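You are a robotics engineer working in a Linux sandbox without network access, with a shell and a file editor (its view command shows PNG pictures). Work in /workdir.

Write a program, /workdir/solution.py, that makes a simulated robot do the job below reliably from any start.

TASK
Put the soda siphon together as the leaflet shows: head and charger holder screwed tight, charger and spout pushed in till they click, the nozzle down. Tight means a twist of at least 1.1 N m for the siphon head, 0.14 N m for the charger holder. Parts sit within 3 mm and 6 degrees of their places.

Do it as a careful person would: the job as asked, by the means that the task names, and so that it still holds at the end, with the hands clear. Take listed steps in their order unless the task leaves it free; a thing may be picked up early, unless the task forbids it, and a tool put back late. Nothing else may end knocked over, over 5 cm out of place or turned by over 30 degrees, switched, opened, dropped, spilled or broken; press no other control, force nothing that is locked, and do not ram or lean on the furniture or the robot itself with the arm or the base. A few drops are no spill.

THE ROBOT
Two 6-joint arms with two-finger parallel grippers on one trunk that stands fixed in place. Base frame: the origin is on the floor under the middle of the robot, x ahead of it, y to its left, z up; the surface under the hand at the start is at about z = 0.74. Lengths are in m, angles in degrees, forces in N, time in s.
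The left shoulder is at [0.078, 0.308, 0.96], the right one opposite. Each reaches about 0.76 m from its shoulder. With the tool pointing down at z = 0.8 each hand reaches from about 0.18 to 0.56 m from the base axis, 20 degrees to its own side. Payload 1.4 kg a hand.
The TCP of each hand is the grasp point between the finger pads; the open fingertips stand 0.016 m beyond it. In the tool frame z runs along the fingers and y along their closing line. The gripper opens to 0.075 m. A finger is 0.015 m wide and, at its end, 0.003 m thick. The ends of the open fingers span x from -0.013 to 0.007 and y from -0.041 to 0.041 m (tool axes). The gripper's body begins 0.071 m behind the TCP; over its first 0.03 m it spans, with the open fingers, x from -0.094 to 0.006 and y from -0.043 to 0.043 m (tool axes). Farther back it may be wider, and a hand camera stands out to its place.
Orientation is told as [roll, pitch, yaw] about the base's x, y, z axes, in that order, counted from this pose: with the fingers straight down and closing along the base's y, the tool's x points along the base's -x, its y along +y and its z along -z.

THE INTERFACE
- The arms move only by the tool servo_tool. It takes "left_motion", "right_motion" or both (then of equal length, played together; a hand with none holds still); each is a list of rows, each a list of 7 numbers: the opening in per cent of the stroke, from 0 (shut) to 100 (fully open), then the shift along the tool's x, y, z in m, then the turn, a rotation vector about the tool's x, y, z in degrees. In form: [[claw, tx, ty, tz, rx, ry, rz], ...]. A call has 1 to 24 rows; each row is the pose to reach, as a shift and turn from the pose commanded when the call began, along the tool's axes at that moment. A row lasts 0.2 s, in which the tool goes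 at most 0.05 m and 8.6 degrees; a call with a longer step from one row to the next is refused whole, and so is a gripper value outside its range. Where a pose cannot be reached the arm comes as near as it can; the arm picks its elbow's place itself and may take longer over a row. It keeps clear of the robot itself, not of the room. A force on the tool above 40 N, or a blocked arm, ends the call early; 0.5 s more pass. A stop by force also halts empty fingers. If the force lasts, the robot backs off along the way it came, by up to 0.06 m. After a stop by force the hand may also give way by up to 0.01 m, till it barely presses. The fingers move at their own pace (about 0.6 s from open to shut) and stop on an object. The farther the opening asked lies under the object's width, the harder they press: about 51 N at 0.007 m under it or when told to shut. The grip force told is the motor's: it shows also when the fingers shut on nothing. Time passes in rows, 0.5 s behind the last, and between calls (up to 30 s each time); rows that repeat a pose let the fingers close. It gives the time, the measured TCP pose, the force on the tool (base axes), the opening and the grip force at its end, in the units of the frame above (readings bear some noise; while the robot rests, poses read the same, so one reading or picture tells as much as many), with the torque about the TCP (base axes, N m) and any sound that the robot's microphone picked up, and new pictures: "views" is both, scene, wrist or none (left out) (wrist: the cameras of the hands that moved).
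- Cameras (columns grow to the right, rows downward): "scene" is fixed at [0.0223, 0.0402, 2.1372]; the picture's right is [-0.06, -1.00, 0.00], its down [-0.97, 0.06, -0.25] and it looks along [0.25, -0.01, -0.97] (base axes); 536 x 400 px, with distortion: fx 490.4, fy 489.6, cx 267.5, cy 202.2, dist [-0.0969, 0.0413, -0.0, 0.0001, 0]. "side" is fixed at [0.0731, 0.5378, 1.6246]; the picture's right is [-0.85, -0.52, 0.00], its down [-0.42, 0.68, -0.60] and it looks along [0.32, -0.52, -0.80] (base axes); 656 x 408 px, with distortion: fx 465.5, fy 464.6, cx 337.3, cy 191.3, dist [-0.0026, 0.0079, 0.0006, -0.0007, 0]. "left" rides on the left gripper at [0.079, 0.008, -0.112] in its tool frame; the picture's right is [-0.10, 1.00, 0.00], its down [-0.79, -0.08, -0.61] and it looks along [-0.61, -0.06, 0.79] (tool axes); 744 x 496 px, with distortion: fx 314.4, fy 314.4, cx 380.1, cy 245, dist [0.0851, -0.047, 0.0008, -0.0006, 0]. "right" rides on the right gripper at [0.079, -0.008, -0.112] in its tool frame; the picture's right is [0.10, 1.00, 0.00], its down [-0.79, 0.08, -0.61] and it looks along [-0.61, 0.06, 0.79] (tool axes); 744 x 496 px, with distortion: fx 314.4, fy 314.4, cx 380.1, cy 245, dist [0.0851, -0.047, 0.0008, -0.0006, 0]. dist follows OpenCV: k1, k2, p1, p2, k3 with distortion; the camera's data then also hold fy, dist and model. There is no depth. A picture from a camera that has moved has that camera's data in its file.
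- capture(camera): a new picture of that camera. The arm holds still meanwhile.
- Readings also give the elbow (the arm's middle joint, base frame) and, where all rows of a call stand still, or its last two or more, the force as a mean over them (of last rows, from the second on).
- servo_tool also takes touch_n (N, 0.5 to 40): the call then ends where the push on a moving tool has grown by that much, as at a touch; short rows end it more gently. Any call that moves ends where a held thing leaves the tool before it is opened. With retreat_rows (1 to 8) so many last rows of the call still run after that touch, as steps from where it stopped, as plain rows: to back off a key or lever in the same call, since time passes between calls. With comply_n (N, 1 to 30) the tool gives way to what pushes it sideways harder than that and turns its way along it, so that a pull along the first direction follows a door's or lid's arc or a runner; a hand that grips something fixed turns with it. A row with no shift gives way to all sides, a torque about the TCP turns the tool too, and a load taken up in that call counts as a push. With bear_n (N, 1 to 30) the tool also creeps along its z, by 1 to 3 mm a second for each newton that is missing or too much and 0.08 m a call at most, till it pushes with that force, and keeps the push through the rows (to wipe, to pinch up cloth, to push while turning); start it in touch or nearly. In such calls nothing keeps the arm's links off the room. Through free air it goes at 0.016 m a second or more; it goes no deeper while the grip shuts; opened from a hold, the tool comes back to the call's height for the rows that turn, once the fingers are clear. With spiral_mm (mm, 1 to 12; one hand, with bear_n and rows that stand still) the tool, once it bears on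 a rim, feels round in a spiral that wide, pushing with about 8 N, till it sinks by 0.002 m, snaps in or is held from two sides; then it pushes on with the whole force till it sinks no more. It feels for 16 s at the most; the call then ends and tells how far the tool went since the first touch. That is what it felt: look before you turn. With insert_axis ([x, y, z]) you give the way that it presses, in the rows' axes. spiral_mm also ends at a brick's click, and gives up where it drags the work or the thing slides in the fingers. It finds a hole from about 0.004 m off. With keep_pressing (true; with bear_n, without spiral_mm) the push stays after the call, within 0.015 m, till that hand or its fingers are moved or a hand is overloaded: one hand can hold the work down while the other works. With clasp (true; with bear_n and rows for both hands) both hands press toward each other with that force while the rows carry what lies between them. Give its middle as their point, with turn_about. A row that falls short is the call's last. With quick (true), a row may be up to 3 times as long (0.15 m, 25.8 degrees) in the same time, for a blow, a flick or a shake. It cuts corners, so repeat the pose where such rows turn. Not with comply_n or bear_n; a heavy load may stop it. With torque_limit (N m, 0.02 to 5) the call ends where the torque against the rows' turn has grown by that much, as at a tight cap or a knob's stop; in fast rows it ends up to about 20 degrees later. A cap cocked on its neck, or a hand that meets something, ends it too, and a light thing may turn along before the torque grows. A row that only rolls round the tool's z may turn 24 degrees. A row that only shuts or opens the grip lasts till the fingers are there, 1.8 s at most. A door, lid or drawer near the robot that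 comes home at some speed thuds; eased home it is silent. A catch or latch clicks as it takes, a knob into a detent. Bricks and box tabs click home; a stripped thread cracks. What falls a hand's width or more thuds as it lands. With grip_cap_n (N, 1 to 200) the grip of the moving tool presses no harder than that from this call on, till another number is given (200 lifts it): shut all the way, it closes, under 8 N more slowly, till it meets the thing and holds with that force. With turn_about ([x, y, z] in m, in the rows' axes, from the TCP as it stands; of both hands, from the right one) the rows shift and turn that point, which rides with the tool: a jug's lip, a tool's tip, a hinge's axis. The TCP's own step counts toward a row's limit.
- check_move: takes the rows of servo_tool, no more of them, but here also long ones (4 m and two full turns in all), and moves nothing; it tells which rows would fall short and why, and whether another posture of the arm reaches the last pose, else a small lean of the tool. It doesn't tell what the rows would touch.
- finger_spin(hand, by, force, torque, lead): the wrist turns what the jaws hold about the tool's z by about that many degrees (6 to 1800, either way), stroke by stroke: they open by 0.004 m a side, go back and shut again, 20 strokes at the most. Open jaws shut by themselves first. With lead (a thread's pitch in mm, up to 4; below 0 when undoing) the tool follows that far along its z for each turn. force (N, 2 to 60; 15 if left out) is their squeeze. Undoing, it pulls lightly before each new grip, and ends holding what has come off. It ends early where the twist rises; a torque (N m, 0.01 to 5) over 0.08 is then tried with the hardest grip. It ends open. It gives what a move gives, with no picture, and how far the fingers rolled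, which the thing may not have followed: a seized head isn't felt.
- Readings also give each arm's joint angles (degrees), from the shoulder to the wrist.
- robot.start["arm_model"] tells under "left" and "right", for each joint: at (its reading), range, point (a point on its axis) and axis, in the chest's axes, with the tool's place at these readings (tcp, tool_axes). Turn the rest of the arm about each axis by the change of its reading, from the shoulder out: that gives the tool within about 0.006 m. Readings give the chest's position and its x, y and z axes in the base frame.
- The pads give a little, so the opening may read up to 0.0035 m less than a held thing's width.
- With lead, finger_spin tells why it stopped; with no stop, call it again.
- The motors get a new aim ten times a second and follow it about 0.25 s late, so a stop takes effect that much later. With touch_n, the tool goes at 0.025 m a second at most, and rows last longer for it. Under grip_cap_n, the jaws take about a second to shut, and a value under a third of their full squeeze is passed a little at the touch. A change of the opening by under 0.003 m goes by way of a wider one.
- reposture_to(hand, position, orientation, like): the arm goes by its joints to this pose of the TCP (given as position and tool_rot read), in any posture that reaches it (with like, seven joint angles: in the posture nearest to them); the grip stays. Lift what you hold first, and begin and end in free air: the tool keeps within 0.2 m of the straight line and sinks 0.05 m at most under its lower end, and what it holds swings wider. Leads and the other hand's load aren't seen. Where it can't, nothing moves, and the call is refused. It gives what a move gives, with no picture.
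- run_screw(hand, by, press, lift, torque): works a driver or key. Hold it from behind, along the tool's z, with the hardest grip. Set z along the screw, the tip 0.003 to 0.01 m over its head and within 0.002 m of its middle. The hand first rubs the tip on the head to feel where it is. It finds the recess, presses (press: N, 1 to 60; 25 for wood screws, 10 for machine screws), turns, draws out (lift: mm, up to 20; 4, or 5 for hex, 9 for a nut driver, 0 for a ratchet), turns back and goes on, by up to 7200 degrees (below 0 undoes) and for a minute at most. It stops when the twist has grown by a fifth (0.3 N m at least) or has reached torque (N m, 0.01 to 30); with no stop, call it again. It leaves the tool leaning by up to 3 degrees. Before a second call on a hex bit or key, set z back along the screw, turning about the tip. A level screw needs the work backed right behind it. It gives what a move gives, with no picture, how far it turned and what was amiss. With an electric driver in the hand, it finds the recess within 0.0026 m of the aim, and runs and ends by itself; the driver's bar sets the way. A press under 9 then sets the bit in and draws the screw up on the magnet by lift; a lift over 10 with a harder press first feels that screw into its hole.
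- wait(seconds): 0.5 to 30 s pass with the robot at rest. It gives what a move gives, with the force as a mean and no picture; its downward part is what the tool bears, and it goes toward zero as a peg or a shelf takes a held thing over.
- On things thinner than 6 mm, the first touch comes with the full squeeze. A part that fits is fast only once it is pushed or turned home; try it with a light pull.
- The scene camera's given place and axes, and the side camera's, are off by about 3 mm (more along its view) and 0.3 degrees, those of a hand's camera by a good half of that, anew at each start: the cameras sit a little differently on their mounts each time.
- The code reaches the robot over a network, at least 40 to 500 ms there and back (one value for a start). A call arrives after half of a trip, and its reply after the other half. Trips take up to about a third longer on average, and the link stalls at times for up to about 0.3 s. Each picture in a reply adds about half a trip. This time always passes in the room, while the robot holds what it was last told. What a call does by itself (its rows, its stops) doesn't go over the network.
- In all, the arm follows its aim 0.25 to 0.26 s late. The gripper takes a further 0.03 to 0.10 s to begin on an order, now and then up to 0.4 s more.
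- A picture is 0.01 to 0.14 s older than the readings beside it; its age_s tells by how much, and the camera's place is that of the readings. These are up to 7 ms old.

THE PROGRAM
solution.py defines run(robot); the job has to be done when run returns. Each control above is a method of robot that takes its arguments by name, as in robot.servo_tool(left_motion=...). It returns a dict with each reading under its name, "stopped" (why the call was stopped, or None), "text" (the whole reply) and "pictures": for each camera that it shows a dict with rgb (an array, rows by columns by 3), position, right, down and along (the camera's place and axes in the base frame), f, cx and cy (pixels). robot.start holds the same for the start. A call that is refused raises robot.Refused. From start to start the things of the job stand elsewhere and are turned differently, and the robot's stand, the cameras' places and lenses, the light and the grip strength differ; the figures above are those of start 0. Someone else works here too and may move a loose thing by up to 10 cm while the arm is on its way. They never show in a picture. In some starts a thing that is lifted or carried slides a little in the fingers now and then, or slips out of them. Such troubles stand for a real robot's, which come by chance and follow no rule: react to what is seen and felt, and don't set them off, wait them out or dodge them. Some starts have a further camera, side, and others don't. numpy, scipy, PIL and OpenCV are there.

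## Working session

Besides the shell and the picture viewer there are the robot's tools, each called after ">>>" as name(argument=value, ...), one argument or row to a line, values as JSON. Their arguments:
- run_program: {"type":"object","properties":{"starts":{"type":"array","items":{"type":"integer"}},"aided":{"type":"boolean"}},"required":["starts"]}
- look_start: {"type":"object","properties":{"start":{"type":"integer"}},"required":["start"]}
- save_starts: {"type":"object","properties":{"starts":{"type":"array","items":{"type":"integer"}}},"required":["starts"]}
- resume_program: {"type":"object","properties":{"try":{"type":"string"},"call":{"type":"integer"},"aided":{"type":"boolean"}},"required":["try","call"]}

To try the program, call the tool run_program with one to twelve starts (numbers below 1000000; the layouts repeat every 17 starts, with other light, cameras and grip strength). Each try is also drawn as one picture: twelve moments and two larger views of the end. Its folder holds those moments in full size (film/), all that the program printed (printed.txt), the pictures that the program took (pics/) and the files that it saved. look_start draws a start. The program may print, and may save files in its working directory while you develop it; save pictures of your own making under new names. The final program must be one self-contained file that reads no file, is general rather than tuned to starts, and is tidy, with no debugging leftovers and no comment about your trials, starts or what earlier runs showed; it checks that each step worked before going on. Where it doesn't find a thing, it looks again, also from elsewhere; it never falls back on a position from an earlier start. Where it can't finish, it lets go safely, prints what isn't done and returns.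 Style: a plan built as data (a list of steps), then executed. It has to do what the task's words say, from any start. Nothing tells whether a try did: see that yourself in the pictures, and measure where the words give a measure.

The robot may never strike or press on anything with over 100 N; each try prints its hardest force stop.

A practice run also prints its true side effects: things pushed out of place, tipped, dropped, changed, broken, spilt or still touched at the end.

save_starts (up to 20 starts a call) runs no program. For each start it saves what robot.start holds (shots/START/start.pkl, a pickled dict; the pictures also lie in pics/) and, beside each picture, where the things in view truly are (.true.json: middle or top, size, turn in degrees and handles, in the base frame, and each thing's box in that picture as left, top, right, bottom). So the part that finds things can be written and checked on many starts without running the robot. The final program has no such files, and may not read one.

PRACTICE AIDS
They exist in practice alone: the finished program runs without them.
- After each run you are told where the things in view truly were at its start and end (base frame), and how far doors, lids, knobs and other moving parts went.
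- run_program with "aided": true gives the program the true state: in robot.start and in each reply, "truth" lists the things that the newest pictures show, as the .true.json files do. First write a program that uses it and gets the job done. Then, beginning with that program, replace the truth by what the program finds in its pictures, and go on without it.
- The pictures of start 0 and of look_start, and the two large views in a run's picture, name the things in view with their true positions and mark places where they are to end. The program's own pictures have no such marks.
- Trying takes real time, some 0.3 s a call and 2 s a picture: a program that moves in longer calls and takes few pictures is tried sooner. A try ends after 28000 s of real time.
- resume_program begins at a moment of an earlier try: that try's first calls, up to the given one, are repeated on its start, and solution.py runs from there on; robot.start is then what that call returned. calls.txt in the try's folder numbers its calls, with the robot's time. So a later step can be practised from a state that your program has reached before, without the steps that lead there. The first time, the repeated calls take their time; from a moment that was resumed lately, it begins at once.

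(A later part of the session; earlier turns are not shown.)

```bash
cd /workdir && cat src/f_find.py
```

```text
# ---------------------------------------------------------------- finding the things

BENCH = ((0.13, 0.64), (-0.58, 0.48))
IN_BLOCK = pose(R=turn(Z, [0, 180])) @ pose(np.array([50.2, 18, 47]) * MM, turn(Z, 90))
# name: its colour, the middle of that colour in the thing (mm), half its width (mm), turns to try (degrees)
MARKS = {
    "bottle": ("red", (0, 0, 70), 30, [0]),
    "gasket": ("orange", (0, 0, 4), 14, [0]),
    "foot": ("black", (0, 0, 10), 40, [0]),
    "block": ("wood", (0, 0, 28), 45, range(0, 180, 20)),
    "tube": ("blue", (0, 0, 148), 11, range(0, 360, 15)),
    "sleeve": ("white top", (0, 0, 56), 17, [0]),
    "holder": ("black", (0, 0, 40), 16, [0]),
    "charger": ("gold", (0, 0, 38), 10, [0]),
    "head": ("gold", (52, 0, 50), 9, range(0, 360, 20)),
    "spout": ("black", (-18, 0, 0), 10, range(0, 360, 20)),
}
FALLEN_MARKS = {"sleeve": ("white top", (0, 0, 28), 17, [0]), "head": ("black", (0, 0, 11), 16, [0])}
ENOUGH = {"bottle": 0.4, "gasket": 0.4, "foot": 0.35, "block": 0.35, "tube": 0.3, "sleeve": 0.35, "holder": 0.4,
          "charger": 0.35, "head": 0.3, "spout": 0.3, "left": 0.3, "right": 0.3}
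MOVED = (spread((12, 12, 0.1), (0.1, 0.1, 12)), spread((2, 2, 5), (5, 5, 15)), spread((5, 1, 5), (4, 10, 4)))


@dataclasses.dataclass(frozen=True)
class Rest:
    """A way to rest on the table: the thing's height in mm, its turn from upright in degrees,
    by how many mm and degrees these may be off, and the cost of putting it down so."""
    height: float = 0.0
    lean: tuple = (0, 0, 0)
    mm: float = 0.1
    degrees: float = 0.1
    fallen: bool = False
    cost: float = 0.0

    def pose(self):
        return pose(self.height * MM * Z, rot_exp(np.radians(self.lean)))


def fallen(height, *lean):
    return Rest(height, lean, 0.7, 1, True, 3)


RESTS = {name: [Rest()] for name in MARKS} | {
    "bottle": [Rest(), fallen(29.8, 0, 90, 0)],
    "sleeve": [Rest(), fallen(13.2, 0, 85, 0), fallen(56, 0, 180, 0)],
    "tube": [Rest(4, (0, 86, 0), 0.7, 0.5), Rest(8, (0, 21, 0), 5, 6)],
    "head": [Rest(), fallen(23, 72, 25, 0), fallen(28, -27, -99, 0)] + [Rest(height, lean, 1, 2, True) for height, *lean in (
        (60.2, 151, 65, 0), (28, 27, -99, 0), (47.4, -86, 53, 0), (18.6, -41, 32, 0), (64.2, -117, 71, 0),
        (13, 9, 33, 0), (13, -9, 33, 0), (16.6, 32, 32, 0), (47.5, 34, -129, 0))],
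    "holder": [Rest(), fallen(15.1, 0, 90, 0)],
    "charger": [Rest(cost=8), fallen(8.9, 0, 90, 0)],
    "spout": [fallen(8.1, 78, 0, 0), fallen(8.1, -78, 0, 0)],
}


def patches_of(view, camera, scene, colour, height, size, count):
    """Places at this height over the table where the picture shows an unexplained patch of a colour."""
    cell = 3 * MM
    grid = np.stack(np.meshgrid(*(np.arange(*span, cell) for span in BENCH), [height]), -1)[:, :, 0]
    seen = apply(inverse(camera), grid)
    uv = view.lens.pixels(seen)
    level = sample(view.colour(colour), uv) * view.lens.inside(uv)
    lit = level > 0.1
    depth, surface, _ = cast(scene, unit(seen[lit]))
    level[lit] *= (depth > norm(seen[lit]) - 15 * MM) & (np.array(PALETTE)[surface] != colour)
    scale = size * MM / cell
    level = cv2.morphologyEx(level, cv2.MORPH_CLOSE, np.ones((2 * int(min(scale, 5)) + 1,) * 2))
    blob = cv2.GaussianBlur(level, (0, 0), 0.6 * scale) - 0.9 * cv2.GaussianBlur(level, (0, 0), 1.8 * scale)
    peaks = (blob >= cv2.dilate(blob, np.ones((2 * int(scale) + 1,) * 2))) & (blob > 0.1)
    return grid[peaks][np.argsort(-blob[peaks])[:count]]


class Eyes:
    """Keeps the belief in step with the hand cameras' pictures."""

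    def __init__(self, belief, widths, grey):
        self.belief, self.widths, self.grey = belief, widths, grey
        self.mishaps, self.misses = False, collections.Counter()

    def view(self, side, picture):
        return View(side, picture, self.grey[side])

    def learn_grey(self, side, shots):
        """The table's colour in this camera: the middle of the brighter half of the table's middle."""
        grid = np.stack(np.meshgrid(np.linspace(0.2, 0.46, 40), np.linspace(-0.3, 0.2, 60), [TABLE]), -1).reshape(-1, 3)
        colours = []
        for camera, picture in shots:
            lens = Lens(picture)
            uv = lens.pixels(apply(inverse(camera), grid))
            u, v = uv[lens.inside(uv) & (uv[:, 1] < 200)].astype(int).T
            colours.append(picture["rgb"][v, u])
        colours = np.vstack(colours).astype(float) + 1
        shade = colours / colours.mean(1, keepdims=True)
        self.grey[side] = np.median(shade, 0) * np.percentile(colours.mean(1), 60)

    def match(self, view, name, belief=None):
        belief = belief or self.belief
        scene = scenery(belief, self.widths, view.camera)
        shape, _ = scene.pop(name)
        prior, J = belief.relative(name, view.camera)
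        glare = 1.0 if name == "tube" and belief.parent[name] in SIDES else 0.0
        match = Match(view, shape, prior, J @ belief.P @ J.T, list(scene.values()), glare)
        match.name, match.J = name, J
        return match

    def end_on(self, match):
        """The hand that holds the long tube sees little of how it swings between the fingers."""
        return match.name == "tube" and self.belief.parent["tube"] == match.view.side

    def accept(self, match):
        self.belief.update(match.J, *match.evidence(8 * self.end_on(match)))

    def track(self, view, name, widely=False):
        """Refines a known thing. True if it is seen, False if it should show but does not, else None.
        It may also be sought widely, in case it has moved on the table, in the fingers or on its base."""
        belief, parent = self.belief, self.belief.parent[name]
        match, enough = self.match(view, name), ENOUGH[name] * (0.85 if parent is None else 0.6)
        if not match.find() or match.outline.share < 0.25:
            return None
        plain = match.outline.share > 0.6 and match.blur() < 20
        match.polish()
        support = match.support * (norm(match.z) < 5.5 and match.outline.share > 0.2)
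        if support < (0.6 - 0.3 * self.end_on(match) if widely else enough * (plain and parent is None)):
            trial = belief.copy()
            pivot = origin(inverse(belief.local[name])) if parent in SIDES else SHAPES[name].centre
            trial.loosen(name, MOVED[bool(parent) + (parent in SIDES)], pivot)
            wide = self.match(view, name, trial)
            if wide.find() and wide.draw():
                wide.scan(6)
                wide.polish()
            if wide.support > max(enough + 0.08, support + 0.1) and wide.outline.share > 0.3 and norm(wide.z) < 4.5:
                belief.P, match, support = trial.P, wide, wide.support
        self.note(view, match)
        if support > enough:
            self.accept(match)
            return True
        return False if plain and support < 0.55 * enough else None

    def note(self, view, match):
        pass

    def guesses(self, view, name, belief):
        """For each likely place of a thing: how many pixels it may be off, and the ways that it may rest there."""
        if name == "spout" and "block" in belief.local:
            for hole in IN_BLOCK:
                yield 6, [(hole, spread((1.5, 1.5, 1), (3, 2, 6)), "block")]
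        camera, scene = belief.pose(view.camera), list(scenery(belief, self.widths, view.camera).values())
        for rest in (rest for rest in RESTS[name] if self.mishaps or not rest.fallen):
            colour, mark, size, turns = (FALLEN_MARKS if rest.fallen and name in FALLEN_MARKS else MARKS)[name]
            yaws = range(0, 360, 15) if rest.fallen and rest.lean[1] < 180 else turns
            poses = pose(TABLE * Z, turn(Z, yaws)) @ rest.pose()
            marks = apply(poses, np.array(mark) * MM)
            cov = spread((60, 60, rest.mm), (rest.degrees, rest.degrees, np.ptp(yaws) / len(yaws)))
            slack = (0.5 + rest.fallen) * size + 3
            for place in patches_of(view, camera, scene, colour, marks[0, 2], size, 3):
                yield (int(4 + slack * MM * view.lens.f[0] / norm(place - origin(camera))),
                       [(T, cov, None) for T in shifted(poses, place - marks)])

    def candidates(self, view, name):
        """The best fit for each likely place of a thing, best first."""
        belief, found = self.belief.copy(), []
        belief.forget(name)
        for reach, ways in list(self.guesses(view, name, belief)):
            trials = []
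            for way in ways:
                belief.put(name, *way)
                match = self.match(view, name, belief)
                match.start = way
                if match.draw() and match.outline.share > 0.45:
                    match.scan(reach, bends=len(ways) == 1)
                    trials.append(match)
            trials = sorted(trials, key=lambda m: -m.support)[:3]
            for match in trials:
                if match.draw():
                    match.scan(5)
                match.polish()
            trials = [m for m in trials if m.support > 0 and m.outline.share > 0.45]
            found += sorted(trials, key=lambda m: -m.support)[:1]
        return sorted(found, key=lambda m: -m.merit())

    def adopt(self, match):
        self.belief.put(match.name, *match.start)
        self.accept(match)
        if self.belief.parent[match.name] == "block":
            self.belief.attach(match.name, None)

    def track_all(self, view, sought=()):
        """Refines the known things, the surest to be told first; returns what was told of each."""
        seen = {name: self.track(view, name, name in sought) for name in MARKS if name in self.belief.local}
        for name, verdict in seen.items():
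            self.misses[name] = 0 if verdict else self.misses[name] + (verdict is False)
        return seen

    def track_fingers(self, view):
        """The fingers show where the camera sits on its hand."""
        return self.track(view, view.side)


class Shot:
    """A picture with the postures that it was taken in."""

    def __init__(self, eyes, side, picture):
        self.side, self.picture = side, picture
        self.q, self.heading = dict(eyes.belief.q), dict(eyes.belief.heading)

    def recall(self, eyes):
        for side in SIDES:
            eyes.belief.moved(side, self.q[side])
        eyes.belief.heading = dict(self.heading)
        return self.picture and eyes.view(self.side, self.picture)


def find_leaflet(eyes, shots):
    """Tries all places of the leaning sheet for a border that is white inside and not outside."""
    share, zero = np.linspace(0.02, 0.98, 30), np.zeros(30)
    border = [(np.c_[zero + out, (share - 0.5) * 420], 1) for out in (5, 295)]
    border += [(np.c_[share * 300, zero + y], 1) for y in (-205, 205)]
    border += [(np.c_[zero + out, (share - 0.5) * 420], -1) for out in (-8, 308)]
    border += [(np.c_[share * 300, zero + y], -1) for y in (-218, 218)]
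    up, across = np.vstack([b[0] for b in border]).T
    points, signs = np.c_[up * 0.543, across, up * 0.84] * MM, np.repeat([b[1] for b in border], 30)
    x, y, yaw = (a.ravel() for a in np.meshgrid(np.arange(0.46, 0.66, 0.007), np.arange(-0.22, 0.22, 0.008), [-3, 0, 3]))
    poses, score = pose(np.c_[x, y, 0 * x + TABLE], turn(Z, yaw)), 0
    for shot in shots:
        view = shot.recall(eyes)
        uv = view.lens.pixels(apply(inverse(eyes.belief.pose(view.camera)) @ poses, points))
        white = cv2.GaussianBlur(view.colour("paper"), (0, 0), 1.5)
        score = score + (sample(white, uv) * view.lens.inside(uv)) @ signs
    eyes.belief.put("leaflet", poses[score.argmax()], spread(0, 0))


def inside_table(belief, points):
    """How far points are from the table's edges; the leaflet stands at the middle of its back."""
    x, y = np.moveaxis(points - origin(belief.pose("leaflet")), -1, 0)[:2]
    return np.minimum(np.minimum(x + 0.355, -x), 0.38 - np.abs(y))


def possible(belief, match):
    """Whether a fit puts a thing on the table and not into another. Parts may stand in the block's holes."""
    T, shape = belief.pose(match.view.camera) @ match.pose(), SHAPES[match.name]
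    gaps = [SHAPES[other].gap(belief.pose(other), apply(T, shape.filling[:, :3]), shape.filling[:, 3], 0.02).min()
            for other in belief.things() if other != "leaflet" and "block" not in (other, match.name)]
    return inside_table(belief, apply(T, shape.centre)) > -0.06 and min(gaps, default=0) > -0.012


def find_in_shots(eyes, shots, name):
    """Adopts the place of a thing that most of the pictures agree on."""
    best, now = None, Shot(eyes, None, None)
    for shot in shots:
        matches = eyes.candidates(shot.recall(eyes), name)
        for match in [m for m in matches if m.merit() > ENOUGH[name] and possible(eyes.belief, m)][:1]:
            trial = Eyes(eyes.belief.copy(), eyes.widths, eyes.grey)
            trial.adopt(match)
            votes = [trial.track(other.recall(trial), name) for other in shots if other is not shot]
            merit = match.merit() - ENOUGH[name] + 0.1 * votes.count(True) - 0.15 * votes.count(False)
            if merit > (best[0] if best else 0):
                best = merit, trial.belief
        if best and best[0] > 0.3:
            break
    if best:
        vars(eyes.belief).update(vars(best[1]))
    now.recall(eyes)
    return bool(best)


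def read_survey(eyes, shots):
    """Finds the things, and the arms' errors with them, from pictures of the whole table."""
    belief, now = eyes.belief, Shot(eyes, None, None)
    for side in SIDES:
        eyes.learn_grey(side, [(belief.arm_at(side, s.q[side])[0] @ MOUNTS[side], s.picture)
                               for s in shots if s.side == side])
    for shot in shots:
        view = shot.recall(eyes)
        eyes.track_fingers(view)
        eyes.track_all(view)
        for name in ("bottle", "gasket", "foot", "block"):
            if name not in belief.local:
                for match in eyes.candidates(view, name)[:1]:
                    if match.support > ENOUGH[name] + 0.15 and match.outline.share > 0.7:
                        eyes.adopt(match)
    belief.P = belief.first_doubt.copy()
    for name in belief.things():
        belief.loosen(name, spread((8, 8, 0.1), (0.1, 0.1, 3)))
    for side in SIDES:
        for name in (side + " offset", side + " base"):
            belief.P[belief.slot[name], belief.slot[name]] *= 0.25
    for shot in shots:
        view = shot.recall(eyes)
        eyes.track_fingers(view)
        eyes.track_all(view)
    find_leaflet(eyes, shots)
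    for name in ("bottle", "gasket", "foot", "block", "spout", "tube", "head", "charger", "holder", "sleeve"):
        if name not in belief.local:
            find_in_shots(eyes, shots, name)
    now.recall(eyes)
    eyes.mishaps = True
    eyes.misses.clear()
```

```bash
cd /workdir && cat src/d_belief.py; cat dev.py; cat mk.sh
```

```text
# ---------------------------------------------------------------- what is known of the poses

TABLE = 0.74
MOUNT = pose(np.array([79.1, -8, -112]) * MM,
             orthonormal(np.array([[0.0979, 0.9952, 0], [-0.7871, 0.0772, -0.6119], [-0.609, 0.0601, 0.7909]]).T))
MOUNTS = {"right": MOUNT, "left": np.diag([1, -1, 1, 1]) @ MOUNT @ np.diag([-1, 1, 1, 1])}
BACKLASH = np.radians([-0.13, -0.04, -0.01, 0, -0.06, -0.08])
WANDER = spread(0.8, 0.15)


class Belief:
    """One Kalman filter over the arms' errors and the poses of all things.

    Each entry has six numbers. A pose is held against its parent: the room (None), a hand or another thing.
    A hand is its arm's base, the joints with their offsets and sag, a wander that changes with the posture,
    and the tool's own offset."""

    def __init__(self, chains):
        self.chains = chains
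        kinds = ("", " base", " offset", " sag", " wander", " camera")
        names = [side + kind for side in SIDES for kind in kinds] + list(SHAPES)
        self.slot = {name: slice(6 * i, 6 * i + 6) for i, name in enumerate(names)}
        self.P = np.zeros((6 * len(names),) * 2)
        self.parent, self.local, self.hands, self.barred = {}, {}, {}, []
        self.q = {side: chains[side].zero for side in SIDES}
        self.heading = {side: np.zeros(6) for side in SIDES}
        for side in SIDES:
            self.put(side + " base", pose(chains[side].points[0], turn(Y, -0.95)), spread(8, 0.5))
            self.put(side + " offset", np.zeros(6), spread(np.radians(0.35) / MM, 3.5))
            self.put(side + " sag", np.radians([0, 1.1, 0, 4, 9, 0]), np.diag(np.radians([0, 0.8, 0.8, 3, 5, 0]) ** 2))
            self.put(side + " wander", np.zeros(6), WANDER)
            self.put(side, pose(np.array([1.2, 0, -2]) * MM), spread(2, 0.3))
            self.put(side + " camera", MOUNTS[side], spread(1.5, 0.25), side)
        self.first_doubt = self.P.copy()

    def put(self, name, local, cov, parent=None):
        self.forget(name)
        self.parent[name], self.local[name] = parent, local
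        self.P[self.slot[name], self.slot[name]] = cov

    def forget(self, name):
        self.P[self.slot[name]] = self.P[:, self.slot[name]] = 0
        self.local.pop(name, None)
        self.parent.pop(name, None)

    def things(self):
        return [name for name in SHAPES if name in self.local]

    def root(self, name):
        """The hand that carries a thing, or else the thing that stands on the table under it."""
        while name not in SIDES and self.parent[name]:
            name = self.parent[name]
        return name

    def stack(self, name):
        """The thing and all that stands or falls with it."""
        return [other for other in self.things() if self.root(other) == self.root(name)]

    def load(self, side):
        return next((name for name in self.things() if self.parent[name] == side), None)

    def copy(self):
        other = copy.copy(self)
        other.P, other.parent, other.local = self.P.copy(), dict(self.parent), dict(self.local)
        other.q, other.heading, other.hands = dict(self.q), dict(self.heading), dict(self.hands)
        return other

    # -- hands

    def base(self, side):
        return self.local[side + " base"] @ pose(-self.chains[side].points[0])

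    def joint_errors(self, side, q):
        offset = self.local[side + " offset"] + BACKLASH * self.heading[side]
        return offset + self.local[side + " sag"] * self.chains[side].levers(q + offset)

    def arm_at(self, side, q):
        """The true pose of the tool and the true places of the joints at these readings."""
        T, _, points = self.chains[side].frames(q + self.joint_errors(side, q))
        base = self.base(side)
        return nudged(base @ T, self.local[side + " wander"]) @ self.local[side], apply(base, points)

    def posture(self, side, goal):
        """The readings at which the tool truly has this pose, and the room left to the arm's limits in degrees."""
        chain = self.chains[side]
        flange = nudged(goal @ inverse(self.local[side]), -self.local[side + " wander"])
        bent, spare = chain.solve(inverse(self.base(side)) @ flange)
        q = bent - self.joint_errors(side, bent - self.joint_errors(side, bent))
        room = np.degrees(np.minimum(q - chain.limits[:, 0], chain.limits[:, 1] - q).min(-1))
        return q, np.minimum(room, spare / MM - 3)

    def eased(self, side, goal):
        """The same pose of the tool, leaning by up to 20 degrees where the wrist cannot bend that far."""
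        chain, q = self.chains[side], self.posture(side, goal)[0]
        excess = np.clip(q[..., 3] - np.clip(q[..., 3], *(chain.limits[3] + np.radians([8, -8]))), -0.35, 0.35)
        return pose(origin(goal), rot_exp(-chain.frames(q)[1][..., 3, :] * excess[..., None]) @ axes(goal))

    def moved(self, side, q):
        change = q - self.q[side]
        self.heading[side] = np.where(np.abs(change) > np.radians(0.15), np.sign(change), self.heading[side])
        self.q[side] = q
        self.hands.pop(side, None)
        travel = np.degrees(norm(change * [1, 1, 1, 0.7, 0.7, 0.5]))
        keep, slot = np.exp(-travel / 80 - 0.02 * min(travel, 1)), self.slot[side + " wander"]
        self.local[side + " wander"] = self.local[side + " wander"] * keep
        self.P[slot] *= keep
        self.P[:, slot] *= keep
        self.P[slot, slot] += WANDER * (1 - keep ** 2)

    # -- poses

    def pose(self, name):
        if name is None:
            return np.eye(4)
        if name in SIDES:
            if name not in self.hands:
                self.hands[name] = self.arm_at(name, self.q[name])[0]
            return self.hands[name]
        return self.pose(self.parent[name]) @ self.local[name]

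    def linear(self, name):
        """A pose in the room, and how its twist follows from the filter's entries."""
        J = np.zeros((6, len(self.P)))
        if name is None:
            return np.eye(4), J
        if name in SIDES:
            chain, q, base = self.chains[name], self.q[name], self.local[name + " base"]
            bent = q + self.joint_errors(name, q)
            flange, by_joint = chain.jacobian(bent)
            above = nudged(self.base(name) @ flange, self.local[name + " wander"])
            J[:, self.slot[name + " base"]] = carry(origin(above) - origin(base))
            J[:, self.slot[name + " offset"]] = both(axes(base)) @ by_joint
            J[:, self.slot[name + " sag"]] = both(axes(base)) @ by_joint * chain.levers(bent)
            J[:, self.slot[name + " wander"]] = np.eye(6)
        else:
            above, J = self.linear(self.parent[name])
        T = above @ self.local[name]
        J = carry(origin(T) - origin(above)) @ J
        J[:, self.slot[name]] += both(axes(above))
        return T, J

    def relative(self, name, frame):
        """A pose in the axes of another, and how its twist in those axes follows from the entries."""
        (T, J), (F, K) = self.linear(name), self.linear(frame)
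        return inverse(F) @ T, both(axes(F).T) @ (J - carry(origin(T) - origin(F)) @ K)

    def doubt(self, name, frame, point=(0, 0, 0)):
        """The covariance of a point of a thing, in the axes of another."""
        T, J = self.relative(name, frame)
        J = (carry(rotate(axes(T), point)) @ J)[:3]
        return J @ self.P @ J.T

    def loosen(self, name, cov, point=(0, 0, 0)):
        """The thing may have moved about this point of it; cov is given in its parent's axes."""
        M = np.eye(6) if self.local[name].ndim == 1 else carry(-rotate(axes(self.local[name]), point))
        self.P[self.slot[name], self.slot[name]] += M @ cov @ M.T

    def attach(self, name, parent):
        """From now on the thing moves with this parent."""
        local, J = self.relative(name, parent)
        M = np.eye(len(self.P))
        M[self.slot[name]] = J
        self.P = M @ self.P @ M.T
        self.parent[name], self.local[name] = parent, local

    def update(self, J, information, pull):
        """Takes in a measurement with the cost (J x)' information (J x) / 2 - pull' (J x)."""
        PJ = self.P @ J.T
        gain = PJ @ np.linalg.inv(np.eye(len(J)) + information @ J @ PJ)
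        step = gain @ pull
        self.P = self.P - gain @ information @ PJ.T
        self.P, self.hands = (self.P + self.P.T) / 2, {}
        for name, local in self.local.items():
            own = step[self.slot[name]]
            self.local[name] = local + own if local.ndim == 1 else nudged(local, own)

    def tie(self, name, frame, point, at, rows, mm, axis=None, degrees=1.0):
        """A point of the thing lies at the given place of the frame along the frame's axes named by rows;
        axis = (direction in the thing, direction in the frame) makes these two agree as well."""
        T, J = self.relative(name, frame)
        J = carry(rotate(axes(T), point)) @ J
        information, error = np.zeros((6, 6)), np.r_[np.asarray(at) - apply(T, point), 0, 0, 0]
        information[rows, rows] = (np.asarray(mm) * MM) ** -2
        if axis is not None:
            now, wanted = rotate(axes(T), axis[0]), unit(axis[1])
            error[3:] = unit(cross(now, wanted)) * np.radians(degrees_between(now, wanted))
            information[3:, 3:] = (np.eye(3) - np.outer(wanted, wanted)) / np.radians(degrees) ** 2
        self.update(J, information, information @ error)


# ================================================================ development wrapper
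import os, pickle, time, traceback
np.set_printoptions(precision=1, suppress=True, linewidth=200)
cv2.setNumThreads(1)
TRUE = {'siphon foot': 'foot', 'siphon bottle': 'bottle', 'neck sleeve': 'sleeve', 'riser tube': 'tube', 'head gasket': 'gasket',
        'siphon head': 'head', 'siphon spout': 'spout', 'soda charger': 'charger', 'charger holder': 'holder', 'drying block': 'block'}
DEV = dict(calls=0, truth={}, notes=[], rig=None, log=None, keep=True)


def L(*a):
    if DEV['log'] is None: DEV['log'] = open('log.txt', 'a')
    print(*a, file=DEV['log'], flush=True)


def _call(self, name, **kw):
    reply = _call0(self, name, **kw)
    DEV['calls'] += 1
    for t in reply.get('truth') or []:
        if t['name'] in TRUE: DEV['truth'][TRUE[t['name']]] = t
    if name != 'capture':
        with open('calls.pkl', 'ab') as f: pickle.dump((DEV['calls'], name, kw, {k: v for k, v in reply.items() if k != 'pictures'}, dict(self.belief.q)), f)
        sides = [s for s in SIDES if s + '_motion' in kw or kw.get('hand') == s] or SIDES
        opts = {k: v for k, v in kw.items() if not k.endswith('_motion')}
        extra = [l for l in reply['text'].split('\n') if not l.startswith(('clock', 'left_', 'right_', 'chest', 'left joints', 'right joints'))]
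        L(f" #{DEV['calls']} {reply['clock']:.0f}s {name[:5]}", *[f"{s[0]} n{len(kw.get(s + '_motion', []))} p{origin(self.belief.pose(s)) * 1000} F{np.array(reply.get(s + '_mean force', reply[s + '_force']))} T{np.round(reply[s + '_ft_torque'], 2).tolist()} w{self.widths[s] * 1000:.1f}/{reply[s + '_grip_force']:.0f}" for s in sides],
          opts or '', reply['stopped'] or '', ' '.join(extra)[:400])
    return reply


_call0, Rig.call = Rig.call, _call


def _go(self, side, goal, *a, **kw):
    reply = _go0(self, side, goal, *a, **kw)
    t = twist_to(goal, self.belief.pose(side))
    L(f"   go miss {t[:3] * 1000} {np.degrees(norm(t[3:])):.1f}deg")
    return reply


_go0, Rig.go = Rig.go, _go


def _trim(self, side, goal, mm, point=(0, 0, 0), *a, **kw):
    c = DEV['calls']
    r = _trim0(self, side, goal, mm, point, *a, **kw)
    off, angle = self.miss(side, goal, point)
    L(f"   trim {r} in {DEV['calls'] - c} miss {off} {angle:.1f}deg")
    return r


_trim0, Rig.trim = Rig.trim, _trim


def _note(self, view, m):
    DEV['notes'].append((m.name, m.support, norm(m.z), m.outline.uv.copy() if len(m.outline.points) else None))


Eyes.note = _note


def _look(rig, side, *sought):
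    DEV['notes'].clear()
    pic0 = rig.picture
    keep = []
    rig.picture = lambda s: keep.append(pic0(s)) or keep[-1]
    before = rig.belief.copy()
    try: result = _look0(rig, side, *sought)
    finally: del rig.picture
    seen = DEV['seen']
    im = cv2.resize(keep[0]['rgb'][..., ::-1], None, fx=2, fy=2)
    for n, s, z, uv in DEV['notes']:
        if uv is not None:
            for u in uv: cv2.circle(im, tuple(np.round(2 * u + .5).astype(int).tolist()), 1, (0, 255, 0) if seen.get(n, True) else (0, 0, 255), -1)
    cv2.imwrite(f"v{DEV['calls']:03d}.jpg", im, [cv2.IMWRITE_JPEG_QUALITY, 70])
    if DEV.get('keep'): pdump((before, dict(rig.widths), rig.eyes.grey, side, {k: v for k, v in keep[0].items() if k != 'rgb'}, cv2.imencode('.jpg', keep[0]['rgb'], [cv2.IMWRITE_JPEG_QUALITY, 97])[1]), f"v{DEV['calls']:03d}.pkl")
    L(f" #{DEV['calls']} LOOK {side[0]} {','.join(f'{n}={result[n]}' for n in sought)}", ' '.join(f"{n[:4]}{'+' if seen.get(n, True) else '?' if seen[n] is None else '!'}{s:.2f}/{z:.0f}" for n, s, z, _ in DEV['notes']))
    b = rig.belief
    for n in b.things():
        if b.parent[n] in SIDES and PARTS.get(n):
            base = PARTS[n].base
            line = f"     {n} in hand {origin(b.local[n]) * 1000} ax {b.local[n][:3, 2] * 57.3}"
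            if base in b.local:
                T = inverse(b.pose(base) @ PARTS[n].seat) @ b.pose(n)
                line += f" to seat {origin(T) * 1000} {degrees_between(T[:3, 2], Z):.1f}deg sd {np.sqrt(np.diag(b.doubt(n, base))) * 1000}"
                if n in DEV['truth'] and base in DEV['truth']:
                    e = (true_centre(b, n) - true_centre(b, base) - DEV['truth'][n]['centre'] + DEV['truth'][base]['centre']) * 1000
                    line += f" ERR {e} tilt {degrees_between(b.pose(n)[:3, 2], Z):.0f}/{DEV['truth'][n]['tilt']}"
            L(line)
    return result


def _track_all(self, *a, **kw):
    DEV['seen'] = _track_all0(self, *a, **kw)
    return DEV['seen']


_track_all0, Eyes.track_all = Eyes.track_all, _track_all


def _wind(rig, name, thread, degrees):
    r = _wind0(rig, name, thread, degrees)
    t = DEV['truth'].get(name)
    L(f"   WIND {name} plan {degrees:.0f} went {r[0]:.0f} twist {r[1]:.2f} friction {rig.drives[WORKER].trail[5, 1] * 10:.2f} short {off_seat(rig.belief, name)[0]:.1f}", (t['yaw'], t['foot_top_z'][0], t['tilt']) if t else '')
    return r


_wind0, wind = wind, _wind


def _push(rig, side, name, goal):
    c = DEV['calls']
    try: return _push0(rig, side, name, goal)
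    finally:
        b = rig.belief; T = inverse(b.pose(PARTS[name].base) @ PARTS[name].seat) @ b.pose(name)
        L(f"   PUSH {name} calls {DEV['calls'] - c} miss {rig.miss(side, goal, origin(b.local[name]))[0]} to seat {origin(T) * 1000}")


_push0, push = push, _push


def _take(rig, name, c):
    L(f"   TAKE {name} {c.side} cost {c.cost:.1f} grip {c.grip.at} tilt {degrees_between(c.grasp[:3, 2], -Z):.0f} up {c.grasp[2, 0]:.1f}")
    return _take0(rig, name, c)


_take0, take = take, _take
_look0, look = look, _look


def true_centre(b, n):
    return apply(b.pose(n), np.array({'head': (19.5e-3, 12.8e-3, .034), 'spout': (-.0155, 0, -.0095)}.get(n, SHAPES[n].centre)))


def dump(rig):
    b = rig.belief
    for n in b.things():
        if n == 'leaflet': continue
        t = DEV['truth'].get(n)
        if b.parent[n] or n == 'foot':
            L(f"    {n} on {b.parent[n]} {origin(b.local[n]) * 1000} tilt {degrees_between(b.local[n][:3, 2], Z):.1f} yaw {np.degrees(np.arctan2(*b.pose(n)[1::-1, 0])):.0f}",
              f"true {t['centre']} z{t['foot_top_z']} tilt {t['tilt']} yaw {t['yaw']}" if t else '')


def save(rig, tag, i):
    state = {k: v for k, v in vars(rig).items() if k not in ('robot', 'reply')}
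    pdump((state, DEV['calls'], DEV['truth'], i), f'state{tag}.pkl')


def restore(robot, path):
    state, DEV['calls'], DEV['truth'], i = pload(path)
    rig = Rig.__new__(Rig)
    vars(rig).update(state, robot=robot, reply=robot.start)
    known = [BODY, COLLAR] + [g for p in PARTS.values() for g in p.grips] + [t.grip for t in THREADS.values()]
    rig.grips = {s: min(known, key=lambda k: (k != g, k.at != g.at)) for s, g in rig.grips.items()}
    return rig, i


def attempt(rig, action, arguments):
    for k in range(TRIES):
        try:
            tidy_up(rig, arguments)
            action(rig, *arguments)
            return True
        except Trouble as trouble:
            where = traceback.extract_tb(trouble.__traceback__)
            L(f"!! TROUBLE after call {DEV['calls']}: {trouble} <", ' '.join(f.name for f in where[1:] if f.name[0] != '_'))
            dump(rig)
            save(rig, f"{DEV['step']}_{DEV['calls']}", DEV['step'])
            print(f"#{DEV['calls']} {trouble}")
    return False


def run(robot):
    t0 = time.time()
    rig, first = restore(robot, RESUME) if RESUME else (Rig(robot), 0)
    for i, (_, action, *arguments) in list(enumerate(PLAN))[first:]:
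        L(f"== step {i} {action.__name__} {arguments} after call {DEV['calls']} real {time.time() - t0:.0f}s cpu {time.process_time():.0f}")
        DEV['step'] = i
        save(rig, i, i)
        try: ok = attempt(rig, action, arguments)
        except Exception as e:
            L(traceback.format_exc()); print('CRASH', i, action.__name__, arguments, repr(e)); dump(rig); return
        dump(rig)
        if not ok:
            L('== FAILED'); print('FAILED', i, action.__name__, arguments); return
    L(f"== end after call {DEV['calls']} real {time.time() - t0:.0f}s"); save(rig, len(PLAN), len(PLAN))
#!/bin/bash
# mk.sh [resume state] [extra file]: development build
cd /workdir
{ echo 'import os; os.environ["OMP_NUM_THREADS"]="1"; os.environ["OPENBLAS_NUM_THREADS"]="1"'; cat src/[a-y]_*.py dev.py pk.py; echo "RESUME = '${1:+/workdir/runs/$1}'"; [ -n "$2" ] && cat $2; } > solution.py
python3 -c "import ast;ast.parse(open('solution.py').read())"
```

```bash
cd /workdir && cat src/h_motion.py; ls runs | tail -12
```

```text
# ---------------------------------------------------------------- moving

STROKE = 0.075
STIFFNESS = np.array([80, 80, 80, 10, 10, 10])
FRICTION = np.radians([0.32, 1.1, 0.66, 0.76, 0.58, 0.6])


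class Trouble(Exception):
    """A step did not go as planned."""


class Drive:
    """The command of an arm's joints. They stick: a moving joint trails its command by middle +- band."""

    def __init__(self, q):
        self.command, self.known = q, True
        self.trail = np.c_[np.zeros(6), FRICTION]
        self.P = np.tile(np.diag(np.radians([0.25, 0.1]) ** 2), (6, 1, 1))
        self.heading = np.zeros(6)

    def edge(self, heading):
        return self.trail[:, 0] + heading * self.trail[:, 1]

    def lead(self, q, change):
        """How far the command must run ahead for the joints to go on from q by this change."""
        heading, lag = np.sign(change), self.command - q
        edge = self.edge(heading)
        taken_up = (heading == self.heading) & ((lag - edge) * heading > -0.5 * self.trail[:, 1])
        known = np.where(taken_up | ((lag - edge) * heading > 0), lag, edge - heading * np.radians(0.1))
        lead = edge + (known - edge) * np.exp(-np.abs(change) / np.radians(2))
        return np.where(np.abs(change) > np.radians(0.02), lead, lag)

    def learn(self, before, goal, q):
        """Takes in where the joints came to rest after a move in free air."""
        moved, lag = np.minimum((q - before) * np.sign(goal - before), np.abs(goal - before)) > np.radians(0.15), self.command - q
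        self.heading = np.where(moved, np.sign(q - before), self.heading)
        if not self.known:
            self.command, self.known = q + np.where(moved, self.edge(self.heading), np.clip(lag, self.edge(-1), self.edge(1))), True
            self.P[:, 0, 0] += np.radians(0.25) ** 2
            return
        self.P += np.diag(np.radians([0.045, 0.008]) ** 2) * min(1 + effort(before, q), 30)
        H = np.c_[np.ones(6), self.heading] * moved[:, None]
        PH = rotate(self.P, H)
        gain = PH / (dot(H, PH) + np.radians(0.17) ** 2)[:, None]
        self.trail += gain * np.clip(lag - self.edge(self.heading), -0.025, 0.025)[:, None]
        self.trail[:, 1] = np.clip(self.trail[:, 1], 0.65 * FRICTION, 1.35 * FRICTION)
        self.P -= gain[:, :, None] * PH[:, None, :]

    def lose(self, q):
        """The robot has changed the command by itself."""
        self.command, self.known, self.heading = q + self.trail[:, 0], False, np.zeros(6)


class Rig:
    """The robot with what is known of it, and its moves in true poses."""

    def __init__(self, robot):
        self.robot = robot
        self.chains = {side: Chain(robot.start, side) for side in SIDES}
        self.belief, self.widths = Belief(self.chains), {}
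        self.eyes = Eyes(self.belief, self.widths, {})
        self.claw = {side: 100.0 for side in SIDES}
        self.grips, self.missing, self.heard, self.spot, self.steady = {}, {}, "", None, None
        self.read(robot.start)
        self.drives = {side: Drive(self.belief.q[side]) for side in SIDES}

    def read(self, reply):
        self.reply = reply
        for side in SIDES:
            self.belief.moved(side, self.chains[side].read(reply))
            self.widths[side] = reply[side + "_width"]

    def call(self, name, **arguments):
        try:
            reply = getattr(self.robot, name)(**arguments)
        except self.robot.Refused as refusal:
            raise Trouble(f"the robot refused a call ({refusal})") from None
        self.heard += str(reply.get("heard") or "")
        if "clock" in reply:
            self.read(reply)
        return reply

    def lose(self, name):
        """A thing has to be looked for, near where it last was. What it bears is expected to be on it still."""
        belief = self.belief
        borne = [other for other in belief.stack(name) if other != name and belief.root(name) == name]
        self.missing[name] = belief.pose(name), {other: (belief.local[other], belief.parent[other]) for other in borne}
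        for other in (name, *borne):
            belief.forget(other)
            self.eyes.misses[other] = 0

    def feel_grips(self):
        """Fingers that have shut all the way have lost what they held."""
        for side in [side for side in self.grips if self.widths[side] < 2.5 * MM]:
            name = self.belief.load(side)
            del self.grips[side]
            if name:
                self.lose(name)
            raise Trouble(f"the {name or 'siphon'} has slipped out of the fingers")

    def picture(self, side):
        return self.call("capture", camera=side)["pictures"][side]

    def commands(self, side, path, pace):
        """Joint commands, one to a row, that take the arm along a path of postures in spite of its sticking."""
        chain, drive = self.chains[side], copy.copy(self.drives[side])
        last, rows = self.belief.q[side], []
        for corner in path:
            change = corner - last
            dense = chain.frames(last + np.linspace(0, 1, 9)[:, None] * change)[0]
            steps = twist_to(dense[:-1], dense[1:])
            size = 8 * max(norm(steps[:, :3]).max() / 0.04, np.degrees(norm(steps[:, 3:]).max()) / 7)
            count = int(max(size, effort(last, corner) / 8) / pace) + 1
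            part = last + np.arange(1, count + 1)[:, None] / count * change + drive.lead(last, change)
            first = twist_to(*chain.frames(np.array([drive.command, part[0]]))[0])
            if norm(first[:3]) > 0.047 or np.degrees(norm(first[3:])) > 8.1:
                rows += list(np.linspace(drive.command, part[0], 4)[1:-1])
            rows += list(part)
            last, drive.command, drive.heading = corner, part[-1], np.sign(change)
        return np.array(rows)

    def rows(self, side, commands):
        now, *poses = self.chains[side].frames(np.vstack([self.drives[side].command, commands]))[0]
        steps = inverse(now) @ np.array(poses)
        return np.c_[np.full(len(steps), self.claw[side]), origin(steps), np.degrees(rot_log(axes(steps)))].tolist()

    def play(self, commands, **options):
        """Sends equally many commands to one arm or both; False if the call fell short."""
        for i in range(0, len(next(iter(commands.values()))), 24):
            motions = {side + "_motion": self.rows(side, rows[i:i + 24]) for side, rows in commands.items()}
            reply = self.call("servo_tool", **motions, **options)
            done = not reply["stopped"] and "out of reach" not in reply["text"]
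            for side, rows in commands.items():
                self.drives[side].command = rows[i:i + 24][-1]
                for row in re.findall(side + r" hand out of reach\D*(\d+)", reply["text"]):
                    self.belief.barred.append((side, self.belief.q | {side: rows[min(i + int(row), len(rows) - 1)]}))
                if not done:
                    self.drives[side].lose(self.belief.q[side])
            self.feel_grips()
            if not done:
                return False
        return True

    def follow(self, side, path, pace=0.8, free=True, rest=2, **options):
        """Runs along a path of postures. In free air the joints' lag is learnt from the readings."""
        path = np.vstack([self.belief.q[side], path])
        commands = self.commands(side, path[1:], pace)
        done = self.play({side: np.vstack([commands] + [commands[-1]] * rest)}, **options)
        if done and free and rest:
            self.drives[side].learn(*path[-2:], self.belief.q[side])
        return done

    def strain(self, side, force=(0, 0, 0), at=(0, 0, 0), torque=(0, 0, 0)):
        """What the command needs in addition for the hand to exert a force at a point of the room, and a torque."""
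        q = self.belief.q[side]
        J = self.chains[side].jacobian(q + self.belief.joint_errors(side, q))[1]
        return np.r_[force, torque + np.cross(at - origin(self.belief.pose(side)), force)] @ J / STIFFNESS

    def ramp(self, goals, rest=2):
        """Changes the commands of one arm or both evenly."""
        count = max(int(effort(self.drives[side].command, goal) / 2) + 1 for side, goal in goals.items())
        share = np.minimum(np.arange(1, count + rest + 1) / count, 1)[:, None]
        return self.play({side: self.drives[side].command * (1 - share) + goal * share for side, goal in goals.items()})

    def relax(self, *sides):
        """The arms cease to press."""
        self.ramp({side: self.belief.q[side] + self.drives[side].trail[:, 0] for side in sides})
        for side in sides:
            self.drives[side].heading = np.zeros(6)

    def miss(self, side, goal, point=(0, 0, 0)):
        """How far a point of the tool is from where it would be at the goal, and the tool's turn, in mm and degrees."""
        now = self.belief.pose(side)
        return (apply(now, point) - apply(goal, point)) / MM, np.degrees(norm(twist_to(now, goal)[3:]))

    def line(self, side, goal, step=0.03):
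        """Postures on the straight way of the tool to a pose."""
        now = self.belief.pose(side)
        twist = twist_to(now, goal)
        count = int(max(norm(twist[:3]) / step, np.degrees(norm(twist[3:])) / 15)) + 1
        path, room = self.belief.posture(side, nudged(now, twist * np.arange(1, count + 1)[:, None] / count))
        if room.min() < -1.5:
            raise Trouble(f"the {side} hand cannot reach its goal")
        return path

    def go(self, side, goal, pace=0.5, **options):
        """Straight to a pose."""
        return self.follow(side, self.line(side, goal), pace, **options)

    def trim(self, side, goal, mm, point=(0, 0, 0), loose=Z, tries=6):
        """Small moves until a point of the tool is within mm of its place, or within 2.5 mm along loose.
        Shoulder and elbow can only jump, so the wrist does the finest part."""
        for _ in range(tries):
            off, angle = self.miss(side, goal, point)
            across = np.eye(3) - np.outer(loose, loose)
            if abs(off @ loose) > 2.5 or angle > 1.5:
                self.go(side, goal, 0.15)
                continue
            if norm(across @ off) < mm:
                return True
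            q = self.belief.q[side]
            T, J = self.chains[side].jacobian(q)
            reach = across @ (carry(rotate(axes(T), point)) @ J)[:3, 3:5]
            change = np.linalg.solve(reach.T @ reach + 0.03 ** 2 * np.eye(2), -reach.T @ off * MM)
            if np.degrees(norm(change)) > 1.2:
                self.go(side, goal, 0.15)
                continue
            change[norm(reach.T) * np.abs(change) < 0.4 * mm * MM] = 0
            self.follow(side, q + np.r_[0, 0, 0, change, 0], 0.3)
        return False

    def travel(self, side, goal, pace=0.8):
        """Through free air to a posture."""
        for _ in range(3):
            width = max(self.widths[side], self.claw[side] / 100 * STROKE)
            path = route(Room(self.belief, self.widths, side, width), self.belief.q[side], goal)
            if path is None:
                break
            for i, corner in enumerate(path, 1):
                if not self.follow(side, corner, pace, rest=2 * (i == len(path))):
                    break
            else:
                return
        raise Trouble(f"the {side} arm finds no free way")

    def grip(self, side, width):
        """Sets the opening; 0 shuts the fingers on what is between them."""
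        self.claw[side] = float(np.clip(width / STROKE * 100, 0, 100))
        return self.play({side: np.array([self.drives[side].command] * 2)})
028_start20
028_start21
028_start24
028_start28
029_start20
029_start21
029_start35
029_start44
030_start20
030_start40
030_start42
030_start44
```

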